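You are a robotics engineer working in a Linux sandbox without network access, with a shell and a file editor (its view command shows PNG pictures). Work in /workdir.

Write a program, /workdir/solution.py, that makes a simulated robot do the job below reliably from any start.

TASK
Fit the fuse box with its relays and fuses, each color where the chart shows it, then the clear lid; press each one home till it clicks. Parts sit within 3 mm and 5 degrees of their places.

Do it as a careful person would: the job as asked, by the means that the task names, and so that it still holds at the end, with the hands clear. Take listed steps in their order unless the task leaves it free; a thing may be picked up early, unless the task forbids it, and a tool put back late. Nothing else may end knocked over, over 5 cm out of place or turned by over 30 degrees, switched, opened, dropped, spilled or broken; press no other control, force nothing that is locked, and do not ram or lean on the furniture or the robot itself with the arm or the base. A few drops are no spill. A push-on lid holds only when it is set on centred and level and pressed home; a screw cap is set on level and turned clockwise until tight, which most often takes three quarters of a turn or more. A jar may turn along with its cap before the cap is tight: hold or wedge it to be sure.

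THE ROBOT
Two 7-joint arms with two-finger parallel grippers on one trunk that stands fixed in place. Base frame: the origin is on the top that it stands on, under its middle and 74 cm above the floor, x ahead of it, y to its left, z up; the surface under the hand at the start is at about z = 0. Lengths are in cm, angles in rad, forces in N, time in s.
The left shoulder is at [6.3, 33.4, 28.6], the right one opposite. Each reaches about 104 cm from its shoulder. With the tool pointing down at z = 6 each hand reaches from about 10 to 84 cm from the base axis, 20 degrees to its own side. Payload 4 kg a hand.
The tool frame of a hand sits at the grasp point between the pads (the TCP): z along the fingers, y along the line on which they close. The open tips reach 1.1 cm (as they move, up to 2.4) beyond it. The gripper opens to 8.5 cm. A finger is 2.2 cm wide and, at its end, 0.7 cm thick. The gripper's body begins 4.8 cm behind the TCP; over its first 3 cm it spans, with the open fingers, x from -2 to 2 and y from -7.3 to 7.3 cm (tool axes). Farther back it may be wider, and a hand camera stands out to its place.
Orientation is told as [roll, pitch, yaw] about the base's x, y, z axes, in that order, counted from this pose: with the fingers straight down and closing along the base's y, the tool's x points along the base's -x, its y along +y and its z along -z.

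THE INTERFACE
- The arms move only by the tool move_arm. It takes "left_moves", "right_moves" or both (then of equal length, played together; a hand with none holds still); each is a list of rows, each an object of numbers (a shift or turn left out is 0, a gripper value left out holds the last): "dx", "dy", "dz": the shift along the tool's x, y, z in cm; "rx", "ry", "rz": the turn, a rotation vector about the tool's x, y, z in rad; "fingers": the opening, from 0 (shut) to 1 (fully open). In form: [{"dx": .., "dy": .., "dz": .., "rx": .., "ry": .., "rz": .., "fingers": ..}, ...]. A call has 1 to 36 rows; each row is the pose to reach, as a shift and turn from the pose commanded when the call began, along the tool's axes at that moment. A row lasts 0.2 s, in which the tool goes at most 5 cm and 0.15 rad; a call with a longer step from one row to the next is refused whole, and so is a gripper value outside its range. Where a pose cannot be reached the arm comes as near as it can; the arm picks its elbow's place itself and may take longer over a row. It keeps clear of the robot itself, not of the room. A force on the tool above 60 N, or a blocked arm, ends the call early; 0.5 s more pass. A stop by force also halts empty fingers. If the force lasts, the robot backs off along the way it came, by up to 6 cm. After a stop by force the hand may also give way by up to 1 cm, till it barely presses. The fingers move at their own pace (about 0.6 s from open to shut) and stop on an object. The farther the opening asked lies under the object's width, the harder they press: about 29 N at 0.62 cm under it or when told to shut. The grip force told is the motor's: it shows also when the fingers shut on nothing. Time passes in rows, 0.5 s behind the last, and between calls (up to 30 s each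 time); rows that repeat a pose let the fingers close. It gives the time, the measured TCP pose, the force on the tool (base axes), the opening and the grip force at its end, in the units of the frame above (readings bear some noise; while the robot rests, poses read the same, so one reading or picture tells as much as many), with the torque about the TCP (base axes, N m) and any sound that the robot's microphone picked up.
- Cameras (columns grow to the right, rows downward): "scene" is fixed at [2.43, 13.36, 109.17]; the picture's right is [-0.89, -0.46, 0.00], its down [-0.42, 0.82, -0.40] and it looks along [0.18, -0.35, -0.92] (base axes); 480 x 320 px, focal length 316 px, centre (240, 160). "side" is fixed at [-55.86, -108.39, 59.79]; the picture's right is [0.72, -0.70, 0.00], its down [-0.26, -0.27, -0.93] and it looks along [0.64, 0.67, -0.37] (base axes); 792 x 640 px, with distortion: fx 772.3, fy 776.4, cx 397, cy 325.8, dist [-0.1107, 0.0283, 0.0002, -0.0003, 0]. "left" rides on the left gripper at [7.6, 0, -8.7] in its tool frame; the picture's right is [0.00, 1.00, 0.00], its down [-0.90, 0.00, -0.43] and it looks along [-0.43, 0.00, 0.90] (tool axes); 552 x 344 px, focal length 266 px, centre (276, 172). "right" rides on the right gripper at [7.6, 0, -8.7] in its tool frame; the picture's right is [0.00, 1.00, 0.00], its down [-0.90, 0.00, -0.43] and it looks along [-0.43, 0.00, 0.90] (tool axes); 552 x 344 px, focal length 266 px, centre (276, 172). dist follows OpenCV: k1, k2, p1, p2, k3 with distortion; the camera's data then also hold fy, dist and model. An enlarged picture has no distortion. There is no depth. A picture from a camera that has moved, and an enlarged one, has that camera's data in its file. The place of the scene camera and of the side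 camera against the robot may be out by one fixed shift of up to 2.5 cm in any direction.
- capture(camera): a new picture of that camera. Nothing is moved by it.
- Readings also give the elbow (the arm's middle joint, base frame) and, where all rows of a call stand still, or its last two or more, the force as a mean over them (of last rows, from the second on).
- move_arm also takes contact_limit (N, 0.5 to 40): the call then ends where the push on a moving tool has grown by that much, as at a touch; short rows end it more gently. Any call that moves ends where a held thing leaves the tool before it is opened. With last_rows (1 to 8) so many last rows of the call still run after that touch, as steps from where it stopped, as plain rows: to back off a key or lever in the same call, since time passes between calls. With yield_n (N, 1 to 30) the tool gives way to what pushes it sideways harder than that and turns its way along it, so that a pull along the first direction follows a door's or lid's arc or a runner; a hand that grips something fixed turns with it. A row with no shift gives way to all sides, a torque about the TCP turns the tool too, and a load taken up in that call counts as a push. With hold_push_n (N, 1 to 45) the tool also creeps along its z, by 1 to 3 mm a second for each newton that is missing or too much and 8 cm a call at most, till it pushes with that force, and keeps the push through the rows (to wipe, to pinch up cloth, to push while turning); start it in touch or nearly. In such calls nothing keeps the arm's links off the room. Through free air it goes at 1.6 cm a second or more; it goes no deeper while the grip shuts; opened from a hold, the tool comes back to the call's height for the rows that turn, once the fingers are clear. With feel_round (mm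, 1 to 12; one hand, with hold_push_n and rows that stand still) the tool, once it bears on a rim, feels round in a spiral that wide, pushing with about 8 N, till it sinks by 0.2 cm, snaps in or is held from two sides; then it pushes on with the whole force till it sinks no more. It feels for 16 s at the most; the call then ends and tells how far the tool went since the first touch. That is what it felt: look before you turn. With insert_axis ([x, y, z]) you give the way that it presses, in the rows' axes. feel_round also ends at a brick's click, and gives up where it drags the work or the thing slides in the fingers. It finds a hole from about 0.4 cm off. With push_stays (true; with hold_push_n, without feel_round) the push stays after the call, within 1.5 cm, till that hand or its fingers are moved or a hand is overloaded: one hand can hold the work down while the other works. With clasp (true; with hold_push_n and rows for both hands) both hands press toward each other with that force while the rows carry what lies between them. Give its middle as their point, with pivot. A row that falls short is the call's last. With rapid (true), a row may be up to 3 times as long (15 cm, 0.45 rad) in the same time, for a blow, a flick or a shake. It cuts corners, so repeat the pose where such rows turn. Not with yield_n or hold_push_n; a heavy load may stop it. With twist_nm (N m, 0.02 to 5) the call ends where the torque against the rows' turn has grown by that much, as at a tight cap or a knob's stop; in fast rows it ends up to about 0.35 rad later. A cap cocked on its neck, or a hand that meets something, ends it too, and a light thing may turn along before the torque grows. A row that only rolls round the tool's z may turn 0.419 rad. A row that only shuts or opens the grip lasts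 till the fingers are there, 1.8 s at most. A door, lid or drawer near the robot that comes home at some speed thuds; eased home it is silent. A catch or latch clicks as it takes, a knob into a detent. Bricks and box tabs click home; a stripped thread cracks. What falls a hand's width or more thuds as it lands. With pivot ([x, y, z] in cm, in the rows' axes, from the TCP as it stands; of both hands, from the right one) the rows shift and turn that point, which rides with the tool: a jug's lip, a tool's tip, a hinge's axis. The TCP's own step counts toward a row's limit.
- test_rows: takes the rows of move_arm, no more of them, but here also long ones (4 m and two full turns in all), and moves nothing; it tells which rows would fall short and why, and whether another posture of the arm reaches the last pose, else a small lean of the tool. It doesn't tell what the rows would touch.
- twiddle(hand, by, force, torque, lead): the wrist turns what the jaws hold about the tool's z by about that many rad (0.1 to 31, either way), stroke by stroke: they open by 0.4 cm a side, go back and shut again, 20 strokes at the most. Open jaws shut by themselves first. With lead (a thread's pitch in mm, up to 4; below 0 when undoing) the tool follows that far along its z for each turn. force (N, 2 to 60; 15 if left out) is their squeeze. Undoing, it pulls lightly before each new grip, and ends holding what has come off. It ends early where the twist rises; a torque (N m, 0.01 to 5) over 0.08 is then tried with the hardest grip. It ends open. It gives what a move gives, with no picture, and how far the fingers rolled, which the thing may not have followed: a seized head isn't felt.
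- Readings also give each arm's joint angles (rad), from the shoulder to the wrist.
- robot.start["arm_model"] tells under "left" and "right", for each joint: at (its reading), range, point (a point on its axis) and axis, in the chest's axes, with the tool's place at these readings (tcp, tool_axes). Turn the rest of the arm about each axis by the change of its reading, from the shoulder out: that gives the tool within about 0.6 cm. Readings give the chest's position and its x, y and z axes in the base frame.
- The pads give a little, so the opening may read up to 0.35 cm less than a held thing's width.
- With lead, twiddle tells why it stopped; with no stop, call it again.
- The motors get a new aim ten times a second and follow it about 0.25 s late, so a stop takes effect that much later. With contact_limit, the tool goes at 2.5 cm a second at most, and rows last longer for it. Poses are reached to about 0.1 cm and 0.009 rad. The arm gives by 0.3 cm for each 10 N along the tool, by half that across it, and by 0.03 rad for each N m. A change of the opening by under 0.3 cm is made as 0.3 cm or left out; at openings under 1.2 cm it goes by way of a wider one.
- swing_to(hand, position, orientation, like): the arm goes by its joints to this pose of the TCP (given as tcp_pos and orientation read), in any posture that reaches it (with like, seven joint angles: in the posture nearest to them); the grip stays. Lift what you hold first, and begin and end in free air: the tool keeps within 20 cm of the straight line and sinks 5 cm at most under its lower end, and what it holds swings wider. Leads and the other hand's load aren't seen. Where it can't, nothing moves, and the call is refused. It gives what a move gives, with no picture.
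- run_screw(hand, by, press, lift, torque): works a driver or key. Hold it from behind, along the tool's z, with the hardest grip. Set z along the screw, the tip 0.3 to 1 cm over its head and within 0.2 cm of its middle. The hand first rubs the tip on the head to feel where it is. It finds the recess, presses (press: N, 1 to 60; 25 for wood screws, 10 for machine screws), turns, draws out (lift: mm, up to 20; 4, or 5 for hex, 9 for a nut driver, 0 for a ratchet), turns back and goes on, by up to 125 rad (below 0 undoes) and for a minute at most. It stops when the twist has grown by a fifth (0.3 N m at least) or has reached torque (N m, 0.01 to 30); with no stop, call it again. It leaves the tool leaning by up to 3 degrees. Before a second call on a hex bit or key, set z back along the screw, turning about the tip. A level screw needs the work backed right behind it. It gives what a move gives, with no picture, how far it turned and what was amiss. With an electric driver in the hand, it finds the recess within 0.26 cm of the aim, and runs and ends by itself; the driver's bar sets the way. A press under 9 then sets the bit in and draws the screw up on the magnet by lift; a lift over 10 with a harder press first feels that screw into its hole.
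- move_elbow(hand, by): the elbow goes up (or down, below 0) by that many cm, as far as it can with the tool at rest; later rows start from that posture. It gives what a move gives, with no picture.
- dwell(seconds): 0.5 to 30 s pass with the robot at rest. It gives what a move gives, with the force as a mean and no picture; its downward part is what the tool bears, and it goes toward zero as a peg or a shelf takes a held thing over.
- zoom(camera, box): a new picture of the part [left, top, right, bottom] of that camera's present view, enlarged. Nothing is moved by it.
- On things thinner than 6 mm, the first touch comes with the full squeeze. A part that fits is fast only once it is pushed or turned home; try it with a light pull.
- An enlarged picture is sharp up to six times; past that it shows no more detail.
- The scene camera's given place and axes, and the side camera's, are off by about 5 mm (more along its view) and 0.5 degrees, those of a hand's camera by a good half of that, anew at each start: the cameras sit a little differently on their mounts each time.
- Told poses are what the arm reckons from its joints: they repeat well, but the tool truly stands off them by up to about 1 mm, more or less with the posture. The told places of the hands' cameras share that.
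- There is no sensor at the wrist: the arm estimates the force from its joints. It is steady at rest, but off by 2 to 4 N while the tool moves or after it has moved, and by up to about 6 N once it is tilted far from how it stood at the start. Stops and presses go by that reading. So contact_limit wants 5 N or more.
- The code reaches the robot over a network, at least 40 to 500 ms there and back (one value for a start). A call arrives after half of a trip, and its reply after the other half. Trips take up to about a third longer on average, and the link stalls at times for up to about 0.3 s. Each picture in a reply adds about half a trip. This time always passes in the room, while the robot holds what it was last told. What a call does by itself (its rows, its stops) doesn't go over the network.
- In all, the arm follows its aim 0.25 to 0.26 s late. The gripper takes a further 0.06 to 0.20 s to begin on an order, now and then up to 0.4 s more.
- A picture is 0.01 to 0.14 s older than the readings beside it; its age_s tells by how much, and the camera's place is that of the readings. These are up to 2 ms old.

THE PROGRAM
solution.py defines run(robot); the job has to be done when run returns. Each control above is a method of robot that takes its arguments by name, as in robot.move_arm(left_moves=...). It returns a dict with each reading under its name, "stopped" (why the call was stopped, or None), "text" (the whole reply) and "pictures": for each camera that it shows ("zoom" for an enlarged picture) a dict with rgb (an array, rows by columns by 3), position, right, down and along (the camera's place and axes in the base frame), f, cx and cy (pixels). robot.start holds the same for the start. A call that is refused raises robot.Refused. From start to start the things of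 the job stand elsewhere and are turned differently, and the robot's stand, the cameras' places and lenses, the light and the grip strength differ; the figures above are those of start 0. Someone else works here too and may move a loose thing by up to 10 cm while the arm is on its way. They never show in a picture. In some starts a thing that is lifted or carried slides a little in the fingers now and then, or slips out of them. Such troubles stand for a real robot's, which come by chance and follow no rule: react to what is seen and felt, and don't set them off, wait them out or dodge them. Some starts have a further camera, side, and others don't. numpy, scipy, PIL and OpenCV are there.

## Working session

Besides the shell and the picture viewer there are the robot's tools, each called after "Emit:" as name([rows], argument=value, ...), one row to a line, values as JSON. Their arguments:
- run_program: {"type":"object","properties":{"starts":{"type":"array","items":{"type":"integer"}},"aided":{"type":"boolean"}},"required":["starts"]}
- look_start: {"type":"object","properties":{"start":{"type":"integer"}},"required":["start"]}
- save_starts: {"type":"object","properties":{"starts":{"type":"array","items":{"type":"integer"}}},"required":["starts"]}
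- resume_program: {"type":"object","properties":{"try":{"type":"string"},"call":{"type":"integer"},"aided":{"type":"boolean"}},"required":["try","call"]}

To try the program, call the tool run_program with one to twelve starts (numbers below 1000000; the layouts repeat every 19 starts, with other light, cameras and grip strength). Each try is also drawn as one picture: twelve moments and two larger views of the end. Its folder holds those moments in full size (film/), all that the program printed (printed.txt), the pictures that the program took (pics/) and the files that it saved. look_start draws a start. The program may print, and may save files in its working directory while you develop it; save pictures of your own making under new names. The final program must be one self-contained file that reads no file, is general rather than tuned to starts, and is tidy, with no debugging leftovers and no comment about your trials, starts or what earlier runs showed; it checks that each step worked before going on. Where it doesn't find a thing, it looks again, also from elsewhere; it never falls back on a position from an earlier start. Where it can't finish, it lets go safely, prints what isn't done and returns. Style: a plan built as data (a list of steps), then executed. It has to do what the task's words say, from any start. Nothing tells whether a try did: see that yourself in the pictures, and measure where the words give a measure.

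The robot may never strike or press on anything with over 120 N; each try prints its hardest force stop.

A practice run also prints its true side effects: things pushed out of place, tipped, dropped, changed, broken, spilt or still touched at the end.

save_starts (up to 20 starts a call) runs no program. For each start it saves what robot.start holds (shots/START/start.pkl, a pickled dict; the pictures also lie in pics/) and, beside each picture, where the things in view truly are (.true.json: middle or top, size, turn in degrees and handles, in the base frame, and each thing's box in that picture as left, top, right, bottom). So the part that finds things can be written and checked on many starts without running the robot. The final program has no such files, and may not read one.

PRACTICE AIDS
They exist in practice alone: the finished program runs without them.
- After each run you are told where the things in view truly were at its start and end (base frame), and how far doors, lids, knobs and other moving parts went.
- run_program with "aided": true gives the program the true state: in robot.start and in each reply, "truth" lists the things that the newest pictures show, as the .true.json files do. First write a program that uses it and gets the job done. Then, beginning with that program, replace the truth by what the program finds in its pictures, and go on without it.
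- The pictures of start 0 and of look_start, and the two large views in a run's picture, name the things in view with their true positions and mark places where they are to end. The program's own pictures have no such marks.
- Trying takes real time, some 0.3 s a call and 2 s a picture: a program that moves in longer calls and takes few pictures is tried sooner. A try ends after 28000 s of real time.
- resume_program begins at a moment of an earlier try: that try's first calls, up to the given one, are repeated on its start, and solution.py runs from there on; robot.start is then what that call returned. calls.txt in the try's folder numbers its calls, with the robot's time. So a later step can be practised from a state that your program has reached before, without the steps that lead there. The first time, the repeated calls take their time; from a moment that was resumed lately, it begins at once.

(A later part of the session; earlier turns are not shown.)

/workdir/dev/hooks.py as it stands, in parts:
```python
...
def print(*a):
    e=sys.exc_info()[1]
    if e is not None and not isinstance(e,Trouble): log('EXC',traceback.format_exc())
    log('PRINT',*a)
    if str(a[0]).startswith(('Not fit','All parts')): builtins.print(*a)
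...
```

```bash
cd /workdir && grep -n "stopped\|MISS" runs/026_start92/log.txt | cut -c1-260; grep -n -i "force\|60" runs/026_start92/calls.txt | grep -v "^[0-9]*:[0-9]* [0-9.]* s [a-z_]*$" | head; python3 - <<'E'
import pickle,glob
for f in sorted(glob.glob('/workdir/runs/026_start77/*.pkl'),key=lambda f:f.split('/')[-1].lstrip('abcdefghijklmnopqrstuvwxyz')):
    if 'state' in f: continue
    d=pickle.load(open(f,'rb'))
    for t in d['truth'] or []:
        if t['name']=='green fuse' and abs(t['centre'][0]-23.8)<1 and abs(t['centre'][1]+.8)<1: print(f.split('/')[-1],t['centre'],t['tilt'],end=' | ')
E
```

```text
124:[335 857s 703r]   stopped stopped in row 5 (left hand): the held thing left the tool; the commanded pose is now the measured one
125:[335 857s 703r]   MISS left [ 0.03  0.02  0.51  0.    0.   -0.  ] [41.92  0.01 12.52] [ 0.71  0.61 -0.04  1.63  0.03  0.9   1.32] [1.3, -1.2, -0.5] []
126:[335 857s 703r] PRINT fit socket 5: the left hand did not get there: stopped in row 5 (left hand): the held thing left the tool; the commanded pose is now the measured one
214:[563 1412s 1098r]   stopped stopped (right hand): the held thing left the tool; the commanded pose is now the measured one
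215:[563 1412s 1098r]   MISS right [ 0.15 -0.    0.26  0.   -0.    0.  ] [39.   -4.64  9.11] [ 1.24  1.1   0.52  1.2   0.07  1.58 -2.42] [0.9, -0.1, -2.2] []
216:[564 1418s 1100r] PRINT fit socket 9: the right hand did not get there: stopped (right hand): the held thing left the tool; the commanded pose is now the measured one
245:[652 1626s 1230r]   stopped stopped in row 15 (left hand): the force on the tool passed its limit at 60 N (the readings are from after the stop); the commanded pose is now the me
246:[652 1626s 1230r]   MISS left [-0.06  0.06 -0.64 -0.    0.   -0.  ] [19.34 -0.86  9.  ] [ 0.65  0.61 -0.77  2.07  0.65  0.72 -1.84] [1.7, 0.9, 1.0] []
247:[652 1626s 1230r] PRINT fit socket 10: the left hand did not get there: stopped in row 15 (left hand): the force on the tool passed its limit at 60 N (the readings are from after the stop); the commanded pose is now the measured one
352:[939 2381s 1745r]   stopped stopped in row 5 (left hand): the held thing left the tool; the commanded pose is now the measured one
353:[939 2381s 1745r]   MISS left [ 0.04 -0.03  4.18 -0.    0.   -0.  ] [40.31 24.31 15.75] [ 0.23  0.31 -0.02  2.03  0.01  0.8   0.28] [-0.7, 3.7, -1.5] []
354:[939 2381s 1745r] PRINT fit the lid: the left hand did not get there: stopped in row 5 (left hand): the held thing left the tool; the commanded pose is now the measured one
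424:[1552 3567s 2594r]   MISS left [-0.15 -0.75 -0.76  0.02 -0.01  0.  ] [29.66 -3.63 12.82] [ 0.79  0.55 -0.04  1.79 -0.3   0.87  1.59] [10.0, -4.4, 9.7] []
426:[1654 3762s 2736r]   MISS left [-0.05 -0.67 -0.69  0.02  0.   -0.  ] [29.5  -3.66 12.79] [ 0.83  0.54  0.02  1.8  -0.35  0.88  1.63] [10.7, -5.5, 7.8] []
note0300.pkl [23.8, -0.9, 13.3] 0 | note0469.pkl [23.8, -0.8, 4.2] 0 | note0506.pkl [23.8, -0.8, 4.2] 0 | note0548.pkl [23.8, -0.8, 4.2] 0 | note0556.pkl [23.8, -0.8, 4.2] 0 | note0560.pkl [23.8, -0.8, 4.2] 0 | note0584.pkl [23.8, -0.8, 4.2] 0 | note0595.pkl [23.8, -0.8, 4.2] 0 | face0775.pkl [23.8, -0.8, 4.2] 0 | note0818.pkl [23.8, -0.8, 4.2] 0 | note0824.pkl [23.8, -0.8, 4.2] 0 | note0828.pkl [23.8, -0.8, 4.2] 0 | note0833.pkl [23.8, -0.8, 4.2] 0 | note0900.pkl [23.8, -0.9, 4.4] 7 | note0917.pkl [23.8, -0.9, 4.4] 7 | note0919.pkl [23.8, -0.9, 4.4] 7 | face0920.pkl [23.8, -0.9, 4.4] 7 | lid0929_00929.pkl [23.8, -0.9, 4.4] 7 | lid0929_10929.pkl [23.8, -0.9, 4.4] 7 | lid0929_20929.pkl [23.8, -0.9, 4.4] 7 | note0932.pkl [23.8, -0.9, 4.4] 7 | meas0933.pkl [23.8, -0.9, 4.4] 7 | note0946.pkl [23.8, -0.9, 4.4] 6 | note1029.pkl [23.8, -0.9, 4.4] 6 | note1169.pkl [23.8, -0.9, 4.4] 6 | lid1179_01179.pkl [23.8, -0.9, 4.4] 6 | lid1179_11179.pkl [23.8, -0.9, 4.4] 6 | lid1179_21179.pkl [23.8, -0.9, 4.4] 6 | note1182.pkl [23.8, -0.9, 4.4] 6 | meas1183.pkl [23.8, -0.9, 4.4] 6 | face1183.pkl [23.8, -0.9, 4.4] 6 | note1236.pkl [23.8, -0.9, 4.4] 6 | note1242.pkl [23.8, -0.9, 4.4] 6 | note1343.pkl [23.8, -0.9, 4.4] 6 | note1345.pkl [23.8, -0.9, 4.4] 6 | note1405.pkl [23.8, -0.9, 4.4] 6 | lid1453_01453.pkl [23.8, -0.9, 4.4] 6 | lid1453_11453.pkl [23.8, -0.9, 4.4] 6 | lid1453_21453.pkl [23.8, -0.9, 4.4] 6 | lid1481_01481.pkl [23.8, -0.9, 4.4] 6 | lid1481_11481.pkl [23.8, -0.9, 4.4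] 6 | lid1481_21481.pkl [23.8, -0.9, 4.4] 6 | 
```

```bash
cd /workdir && cat src/e_place.py
```

```text
# ---------------------------------------------------------------------------- the workplace

STAND_OFF = 7.5
WORK_SPAN = 61


@dataclass(eq=False)
class Thing:
    """A loose part or the lid.  Until it is measured, only its rough place is known.

    sought: it was found while its colour was missing; dubious: a close look did not show it.
    """

    colour: str
    frame: np.ndarray
    measured: bool = False
    looks: list = field(default_factory=list)
    moves: int = 0
    mishaps: int = 0
    sought: bool = False
    dubious: bool = False

    def __str__(self):
        return "lid" if self.kind is LID else f"{self.colour} {self.kind.name}"

    @property
    def kind(self):
        return KIND_OF[self.colour]

    @property
    def position(self):
        return self.frame[:3, 3]

    @property
    def upright(self):
        return self.measured and self.frame[2, 2] > 0.9

    @property
    def bottom(self):
        return self.frame[2, 3] - np.abs(self.frame[2, :3]) @ self.kind.half - self.kind.pins * self.upright

    def blocks(self):
        half, pins = self.kind.half, self.kind.pins
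        if self.kind is LID:
            return [(self.frame, half), (self.frame @ shift(z=-half[2] - pins / 2), (*LID_HALF, pins / 2))]
        if self.measured:
            return [(self.frame @ shift(z=-pins / 2), (half[0], half[1], half[2] + pins / 2))]
        width = half[2] + pins / 2 + 0.3
        return [(shift(*self.frame[:3, 3]), (width, width, half[1] + 0.2))]


# What a hand holds: the thing, the grasp, and the opening at which the fingers stopped.
Load = namedtuple("Load", "hand thing grasp opening")


def load_balls(kind, held):
    """Balls that cover a thing held at a pose in the tool frame."""
    half, bottom = np.array(kind.half) - 0.4, 0.4 - kind.half[2] - kind.pins
    if kind is LID:
        points = np.vstack([rim(*LID_HALF, 2.5, z) for z in (bottom, -1.3)] + [spread(7, 4, 3.5, -1.3)])
    else:
        points = np.vstack([corners(half), corners(half)[::2] * (1, 1, 0) + (0, 0, bottom)])
    return np.column_stack([carry(held, points), np.full(len(points), 0.5)])


class Workplace:
    """What is known to stand where, and the moves through free air between it."""

    def __init__(self, rig):
        self.rig, self.rng = rig, np.random.default_rng(0)
        self.box = self.chart = None
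        self.doubt = 3.5
        self.loose, self.fitted, self.load = [], {}, None
        self.familiar = {hand: [] for hand in HANDS}
        self.bound_for, self.shunned = None, []
        self.fence_in(turn("z", np.pi / 2), 0)

    def fence_in(self, frame, span):
        """Fence the arms in along a frame's x, where walls may stand: to a span, or the room they began in."""
        arms, inverse = self.rig.arms.values(), np.linalg.inv(frame)
        balls = [arm.balls(arm.home, hand_balls(FULL_OPENING)) for arm in arms]
        along = carry(inverse, np.vstack([centres[0] for centres, _ in balls] + [arm.shoulder for arm in arms]))[:, 0]
        radii = np.concatenate([radii for _, radii in balls] + [(20, 20)])
        self.fence = [(frame @ shift(x=side * (max(span, (side * along + radii).max()) + 50)), (50, 200, 200))
                      for side in (-1, 1)]
        self.rest = {hand: self.rest_posture(arm) for hand, arm in self.rig.arms.items()}

    def rest_posture(self, arm):
        """Folded up over its own socket and turned outward as far as the fence allows."""
        outward = np.sign(arm.shoulder[1])
        postures = np.array([(angle * outward, -0.25, 0, 1.85, 0, np.pi - 1.6, 1.5 * outward)
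                             for angle in (0.9, 0.7, 0.5, 0.3)]) * arm.signs
        return postures[(Space(arm, [], self.fence, [], hand_balls(5)).clearance(postures) > 2.3).argmax()]

    def box_blocks(self):
        if self.box is None:
            return []
        blocks = [(self.box @ shift(z=DECK / 2), np.array([BOX_HALF[0] + 0.15, BOX_HALF[1] + 0.15, DECK / 2])),
                  (self.box @ shift(z=0.6), np.array([13.2, 1.8, 0.65]))]
        return [(frame, half + self.doubt) for frame, half in blocks]

    def chart_blocks(self):
        if self.chart is None:
            return []
        return [(self.chart @ CHART_FACE @ shift(y=-1, z=-7), np.array([21.3, 16.3, 7.3]) + self.doubt)]

    def fitted_blocks(self, colour=None):
        """The fitted things; with a colour, only those that look like it."""
        return [block for thing in self.fitted.values() for block in thing.blocks()
                if colour is None or family(thing.colour) == family(colour)]

    def lid_blocks(self):
        return [block for thing in self.loose if thing.kind is LID for block in thing.blocks()]

    def blocks(self, without=None):
        """All that stands on the bench, as (pose, half sizes)."""
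        return (self.fence + MAST_BLOCKS + self.box_blocks() + self.chart_blocks() + self.fitted_blocks()
                + [block for thing in self.loose if thing is not without for block in thing.blocks()])

    def carried(self):
        """The held thing, where it is now."""
        hand, thing, grasp, _ = self.load
        return Thing(thing.colour, self.rig.tool(hand) @ grasp.held, True)

    def on_box(self, point, margin=0.0):
        return (np.abs(carry(np.linalg.inv(self.box), point)[:2]) < np.add(BOX_HALF, margin)).all()

    def strays(self):
        """The loose things that lie on the box."""
        return [thing for thing in self.loose if self.on_box(thing.position) and thing.position[2] > DECK]

    def in_work_area(self, point, wide=False):
        """Whether a point lies within the fence, between the robot's footing and the chart's back."""
        return (point[0] > (-13 if wide else -4) and carry(np.linalg.inv(self.chart), point)[1] < 12
                and all(block_distance(point, block) > 0 for block in self.fence))

    def free_spots(self, room, without):
        """Spots on the bench between robot, box and chart with so much room, and the room each has."""
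        anchors = np.vstack([[arm.shoulder for arm in self.rig.arms.values()], np.zeros(3),
                             carry(self.box, corners((22, 14, 0))), carry(self.chart, corners((21, 9, 0)))])
        hull = cv2.convexHull(np.float32(anchors[:, :2]))
        spots = spread(51, 60, 3) + (51, 0, 0)
        spots = spots[[cv2.pointPolygonTest(hull, (x, y), True) > 1 for x, y, _ in spots]]
        gaps = np.min([block_distance(spots + UP, block) for block in self.blocks(without) + self.unseen_blocks()]
                      + [rod_distance(spots + UP, *rod) - 7 for rod in self.fixed_rods()], 0)
        return spots[gaps > room], gaps[gaps > room]

    def unseen_blocks(self):
        """Where the hands keep high because what stands there is not known."""
        if self.chart is None:
            return [(shift(), (200, 200, 27.5))]
        line = max([0] + [carry(np.linalg.inv(self.chart), t.frame[:3, 3])[1] for t in self.loose])
        return [(self.chart @ shift(y=line + 64), (150, 50, 12)), (self.chart @ shift(y=line + 74), (150, 50, 32))]

    def fixed_rods(self):
        """The mast and the arms' columns."""
        return MAST_RODS + [arm.rods(self.rest[hand])[0] for hand, arm in self.rig.arms.items()]

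    def other_rods(self, hand, resting=True):
        other = HANDS[1 - HANDS.index(hand)]
        return MAST_RODS + self.rig.arms[other].rods(self.rest[other] if resting else self.rig.joints(other))

    def space(self, hand, opening=None, load=None, without=None, resting=True):
        """An arm's free space with an opening and a load (kind, held); with the present ones if none is given."""
        if opening is None:
            opening = self.rig.opening(hand)
            if self.load and self.load.hand == hand:
                load = self.load.thing.kind, self.load.grasp.held
        balls = hand_balls(opening)
        if load is not None:
            balls = np.vstack([balls, load_balls(*load)])
        return Space(self.rig.arms[hand], self.other_rods(hand, resting), self.blocks(without),
                     self.unseen_blocks(), balls)

    def travel(self, hand, joints):
        """Take an arm to a posture, the other arm resting; tells whether a way was found."""
        self.park(HANDS[1 - HANDS.index(hand)])
        self.bound_for = hand, joints
        return self.follow_route(hand, joints, self.space(hand))

    def route(self, hand, start, goal, space):
        """The postures on a way between two others, or None; they are kept as hints for later ways."""
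        route = space.route(start, goal, np.array(self.familiar[hand] + [self.rest[hand]]), self.rng)
        if route is not None:
            self.familiar[hand] = (self.familiar[hand] + [start, *route[:-1]])[-20:]
        return route

    def follow_route(self, hand, joints, space):
        route = self.route(hand, self.rig.joints(hand), joints, space)
        for posture in [] if route is None else route:
            before = self.rig.joints(hand)
            if np.abs(posture - before).max() > 0.004:
                try:
                    self.rig.swing(hand, posture)
                except Trouble:
                    self.rig.swing(hand, before)
                    raise
        return route is not None

    def park(self, hand):
        arm, joints = self.rig.arms[hand], self.rig.joints(hand)
        if np.abs(arm.forward(joints)[1] - arm.forward(self.rest[hand])[1]).max() > 3:
            if not self.follow_route(hand, self.rest[hand], self.space(hand, resting=False)):
                raise Trouble(f"the {hand} arm finds no way to its rest")

    def effort(self, hand, joints):
        """A measure of the way from the present posture, counting a change of arms."""
        other = HANDS[1 - HANDS.index(hand)]
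        way = np.abs(joints - self.rig.joints(hand)) * (1, 1, 0.7, 1, 0.7, 0.7, 0.5)
        change = np.abs(self.rest[other] - self.rig.joints(other))[:4].max()
        return 0.5 * (way.max(1) + change) + self.aversion(hand, joints)

    def shun(self):
        """Mark the posture last gone to as one that led to trouble, so that the next try differs."""
        if self.bound_for:
            hand, posture = self.bound_for
            self.shunned = self.shunned[-11:] + [(hand, posture, self.rig.arms[hand].forward(posture)[0][0])]
        self.bound_for = None

    def aversion(self, hand, joints):
        """The cost of postures that are like a shunned one, or that bring the fingers to the same place."""
        cost, tools = 0.0, self.rig.arms[hand].forward(joints)[0] if self.shunned else None
        for other, posture, tool in self.shunned:
            cost += 2.0 * (other == hand) * np.clip(2 - np.abs(joints - posture).max(1) / 0.35, 0, 1)
            cost += 1.5 * ((np.abs((tools * tool).sum(1)[:, 1:3]).min(1) > 0.99)
                           & (np.linalg.norm((tools - tool)[:, :3, 3], axis=1) < 0.5))
        return cost

    def trouble_spots(self):
        return [carry(tool, (0, 0, STAND_OFF)) for _, _, tool in self.shunned]

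    def reach(self, targets, costs, hands=HANDS):
        """Take the hand that does it most easily to one of some poses; gives that hand."""
        choices = []
        for hand in hands:
            index, joints, strain = self.rig.arms[hand].postures(targets, (0.0, -0.6, 0.6))
            total = costs[index] + strain + self.effort(hand, joints)
            order = np.argsort(total)[:400]
            if len(order):
                order = order[self.space(hand).clearance(joints[order]) > 1.5]
            choices += [(total[i], hand, joints[i]) for i in order[:6]]
        for _, hand, joints in sorted(choices, key=lambda choice: choice[0]):
            if self.travel(hand, joints):
                return hand
        raise Trouble("no hand gets to where it should look from")

    def view(self, point, distance, cost, size=0.0, without=None):
        """Aim a hand camera at a point; cost rates the unit vectors from the point to the camera."""
        sights = [turn("z", azimuth) @ turn("y", tilt) for tilt in np.arange(0.05, 1.2, 0.2)
                  for azimuth in np.arange(0, 2 * np.pi, np.pi / (8 if tilt > 0.1 else 1))]
        outward = np.array([sight[:3, 2] for sight in sights])
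        starts = point + rim(size, size, size or 1)
        eyes = point + distance * outward
        lines = starts[:, None, None] + np.linspace(0.04, 0.8, 30)[:, None] * (eyes[:, None] - starts[:, None, None])
        gaps = [block_distance(lines, block) for block in self.blocks(without)]
        gaps += [rod_distance(lines, *rod) for rod in self.fixed_rods()]
        costs = cost(outward) + 8 * (np.min(gaps, 0).min(2) < 0).mean(0)
        best = np.argsort(costs)[:45]
        rolls = np.arange(0, 2 * np.pi, np.pi / 6)
        mounts = np.array([shift(z=distance) @ DOWN @ turn("z", roll) @ turn("x", -0.12) @ np.linalg.inv(CAMERA)
                           for roll in rolls])
        targets = np.concatenate([shift(*point) @ sights[i] @ mounts for i in best])
        return self.reach(targets, np.repeat(costs[best], len(rolls)))

    def photo(self, camera, point=None, radius=None, wide=None):
        """A picture in which the pixels that the robot itself covers are marked hidden."""
        picture = self.rig.shoot(camera, point, radius, wide)
        rods = list(MAST_RODS)
        for hand, arm in self.rig.arms.items():
            rods += arm.rods(self.rig.joints(hand))[:3 if hand == camera else 5]
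        picture.hidden = picture.cover_rods(rods) | picture.cover_blocks(MAST_BLOCKS)
        if camera in HANDS:
            for points in finger_hulls(self.rig.opening(camera)):
                picture.hidden |= picture.cover(carry(self.rig.tool(camera), points))
        if self.load:
            picture.hidden |= picture.cover_blocks(self.carried().blocks(), 0.3)
        if self.box is not None:
            picture.mark_deck(self.box)
        return picture
```

```bash
cd /workdir && sed -n 222,268p runs/026_start92/log.txt | cut -c1-250; sed -n 636,662p runs/026_start92/calls.txt | tr '\n' ';'; echo; grep -c "push/feel" runs/02[4-6]*/log.txt | awk -F: '{s+=$2} END {print s}'; grep -h "push/feel" runs/02[3-6]*/log.txt | awk '{print $5, ($0 ~ /True/)?"T":"F"}' | sort | uniq -c
```

```text
[593 1474s 1141r]   lower 8 h=0.00 calls=1
[594 1475s 1142r]   grip 1.73
[599 1496s 1155r]   lower 5 h=0.25 calls=1
[601 1500s 1158r] MOVE yellow fuse [39.   -9.    1.45] left -> [ 23.86 -15.38   4.25] up cost 2.4 slant 0.00 w 1.7
[608 1514s 1166r]   measure yellow fit=0.82 certain=True | true yellow fuse d=[-0.03  0.04 -0.05] zz=1.000 xx=-1.000 tilt=0
[610 1521s 1169r]   lower 8 h=0.03 calls=1
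[611 1523s 1169r]   grip 1.66
[615 1528s 1175r]   box [-0.02  0.01] 0.05  | true yellow fuse d=[-0.06  0.02  0.22] zz=1.000 xx=-1.000 tilt=0
[617 1536s 1179r]   lower 6 h=0.84 calls=1
[618 1540s 1181r]   heard snap
[618 1540s 1181r]   push/feel 20 went [-0.02 -0.01  0.67] z 7.03 w 1.66 True [-0.5, 0.4, 2.7] : the force on the tool changed
[620 1544s 1183r] STEP fit socket 10
[623 1547s 1186r]   measure blue fit=0.75 certain=True | true blue fuse d=[-0.06  0.11  0.  ] zz=1.000 xx=1.000 tilt=90
[623 1547s 1188r] MOVE blue fuse [ 23.94 -34.79   0.7 ] left -> [ 39.   -12.     1.45] up cost 5.4 slant 0.87 w 1.7
[628 1566s 1197r]   measure blue fit=0.80 certain=True | true blue fuse d=[-0.09  0.04  0.  ] zz=1.000 xx=1.000 tilt=90
[630 1574s 1199r]   lower 8 h=-0.07 calls=1
[631 1575s 1200r]   grip 1.66
[638 1598s 1214r]   lower 5 h=0.58 calls=1
[640 1601s 1216r] MOVE blue fuse [ 39.   -12.     1.45] left -> [19.41 -0.99  4.25] up cost 1.1 slant 0.00 w 1.7
[644 1607s 1220r]   measure blue fit=0.82 certain=True | true blue fuse d=[ 0.02  0.01 -0.05] zz=1.000 xx=1.000 tilt=0
[646 1614s 1222r]   lower 8 h=0.03 calls=1
[647 1616s 1223r]   grip 1.66
[651 1621s 1228r]   box [-0.01  0.  ] 0.01  | true blue fuse d=[0.05 0.04 0.03] zz=1.000 xx=1.000 tilt=0
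[652 1626s 1230r]   stopped stopped in row 15 (left hand): the force on the tool passed its limit at 60 N (the readings are from after the stop); the commanded pose is now the me
[652 1626s 1230r]   MISS left [-0.06  0.06 -0.64 -0.    0.   -0.  ] [19.34 -0.86  9.  ] [ 0.65  0.61 -0.77  2.07  0.65  0.72 -1.84] [1.7, 0.9, 1.0] []
[652 1626s 1230r] PRINT fit socket 10: the left hand did not get there: stopped in row 15 (left hand): the force on the tool passed its limit at 60 N (the readings are from after the stop); the commanded pose is now the measured one
[653 1628s 1232r] PRINT fit socket 10: the blue fuse slipped out of the fingers
[657 1640s 1238r]   note blue new [('blue', 29.3, 16.1, 0.8)] gone [] moved []
[676 1654s 1252r]   measure blue fit=0.77 certain=True | true blue fuse d=[-0.12 -0.05 -0.05] zz=-0.219 xx=0.000 tilt=90
[676 1654s 1254r] MOVE blue fuse [29.18 16.25  0.85] right -> [24.   15.    0.85] side cost 2.3 slant 0.00 w 1.4
[682 1672s 1263r]   measure blue fit=0.81 certain=True | true blue fuse d=[ 0.02 -0.17 -0.05] zz=-0.219 xx=0.000 tilt=90
[684 1680s 1265r]   lower 8 h=0.01 calls=1
[685 1681s 1266r]   grip 1.41
[690 1694s 1274r]   lower 5 h=0.45 calls=1
[692 1697s 1277r] MOVE blue fuse [24.   15.    0.85] right -> [ 39.   -12.     1.45] up cost 3.5 slant 0.78 w 1.4
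[696 1712s 1285r]   measure blue fit=0.79 certain=False | true blue fuse d=[ 0.03 -0.19 -0.05] zz=-0.008 xx=-0.000 tilt=90
[698 1720s 1287r]   lower 8 h=0.02 calls=1
[699 1721s 1288r]   grip 1.41
[705 1741s 1301r]   lower 5 h=0.51 calls=1
[707 1744s 1303r] MOVE blue fuse [ 39.   -12.     1.45] right -> [19.41 -0.99  4.25] up cost 2.1 slant 0.00 w 1.4
[711 1754s 1309r]   measure blue fit=0.80 certain=True | true blue fuse d=[ 0.01 -0.18 -0.05] zz=1.000 xx=-1.000 tilt=0
[713 1761s 1311r]   lower 8 h=-0.02 calls=1
[714 1763s 1312r]   grip 1.41
[719 1773s 1320r]   box [-0.    0.03] 0.01  | true blue fuse d=[0.02 0.16 0.04] zz=1.000 xx=-1.000 tilt=0
[721 1780s 1324r]   lower 6 h=1.25 calls=1
[722 1786s 1329r]   heard snap
[722 1786s 1329r]   push/feel 24 went [ 0.38 -0.08  1.23] z 6.83 w 1.41 True [-0.7, 2.2, 2.9] : it sank and bears again, or i
636 1589.9 s capture;637 1594.3 s move_arm;638 1598.0 s move_arm;639 1599.6 s move_arm;640 1601.4 s move_arm;641 1603.2 s move_arm;642 1607.4 s swing_to;643 1607.7 s capture;644 1608.3 s zoom;645 1612.9 s move_arm;646 1614.5 s move_arm;647 1616.1 s move_arm;648 1617.9 s move_arm;649 1621.3 s swing_to;650 1621.6 s capture;651 1622.2 s zoom;652 1626.5 s move_arm;653 1628.1 s move_arm;654 1634.1 s swing_to;655 1639.7 s swing_to;656 1640.0 s capture;657 1640.5 s zoom;658 1641.1 s zoom;659 1641.7 s zoom;660 1642.3 s zoom;661 1642.8 s zoom;662 1643.4 s zoom;
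574
    372 20 T
      2 22 F
    144 22 T
     10 24 F
    268 24 T
     34 34 T
```

```bash
cd /workdir && ./mk && python3 lint.py; cp -r src src_final1; grep -n "#" solution.py | cut -c1-170; grep -n "print(\|open(\|truth\|pickle" solution.py; wc solution.py
```

```text
unused run
unused __str__
22:# A part's frame lies in the middle of its body, x along its wide side, z toward its printed top.
23:# half: half sizes of the body; pins: their length below it; seat: height of the middle when home;
24:# grip: how far below its top the finger tips go; push: the force that takes it home.
25:# The lid's body is its handle, with the tray as pins.
35:# The box's frame lies on the bench under its middle, x along the rows, y toward the relays.
45:# The chart's face, and the drawing of the box on it.
55:# ---------------------------------------------------------------------------- poses
119:# ---------------------------------------------------------------------------- arms and free space
274:# What stands fixed on the robot's own footing: the camera mast and the arms' sockets.
372:# ---------------------------------------------------------------------------- pictures
374:# Tints are (log red/green, log blue/green) against the bench, which is each picture's gray card.
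566:# The white print on the deck: a word under each socket and a frame round each relay's.
616:# ---------------------------------------------------------------------------- parts in pictures
693:# A blob: its colour, where it lies and points, whether it is seen well enough to go by, and on plain wood.
695:# For the blob of each kind: its least area, and the least and greatest half width.
961:# ---------------------------------------------------------------------------- the robot's controls
1096:# ---------------------------------------------------------------------------- the workplace
1147:# What a hand holds: the thing, the grasp, and the opening at which the fingers stopped.
1377:# ---------------------------------------------------------------------------- finding things
1674:# ---------------------------------------------------------------------------- planning a move
1676:# A way to hold a thing: the tool's pose, the thing's pose in the tool, its width, the opening before.
1678:# Take a thing with a grasp, coming from one posture; set it at a goal, coming from another.
1878:# ---------------------------------------------------------------------------- handling
2029:# ---------------------------------------------------------------------------- the job
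2031:# A step of the plan is tried so many times; the job ends at a vital one that does not work.
2086:            if KIND_OF[colour] is LID:  # its handle does not stand out against the box
2160:                print(f"{step.name}: {fault}")
2201:    print("Not fitted: " + ", ".join(unfitted) + "." if unfitted else "All parts and the lid have clicked home.")
  2201  13298 111330 solution.py
```

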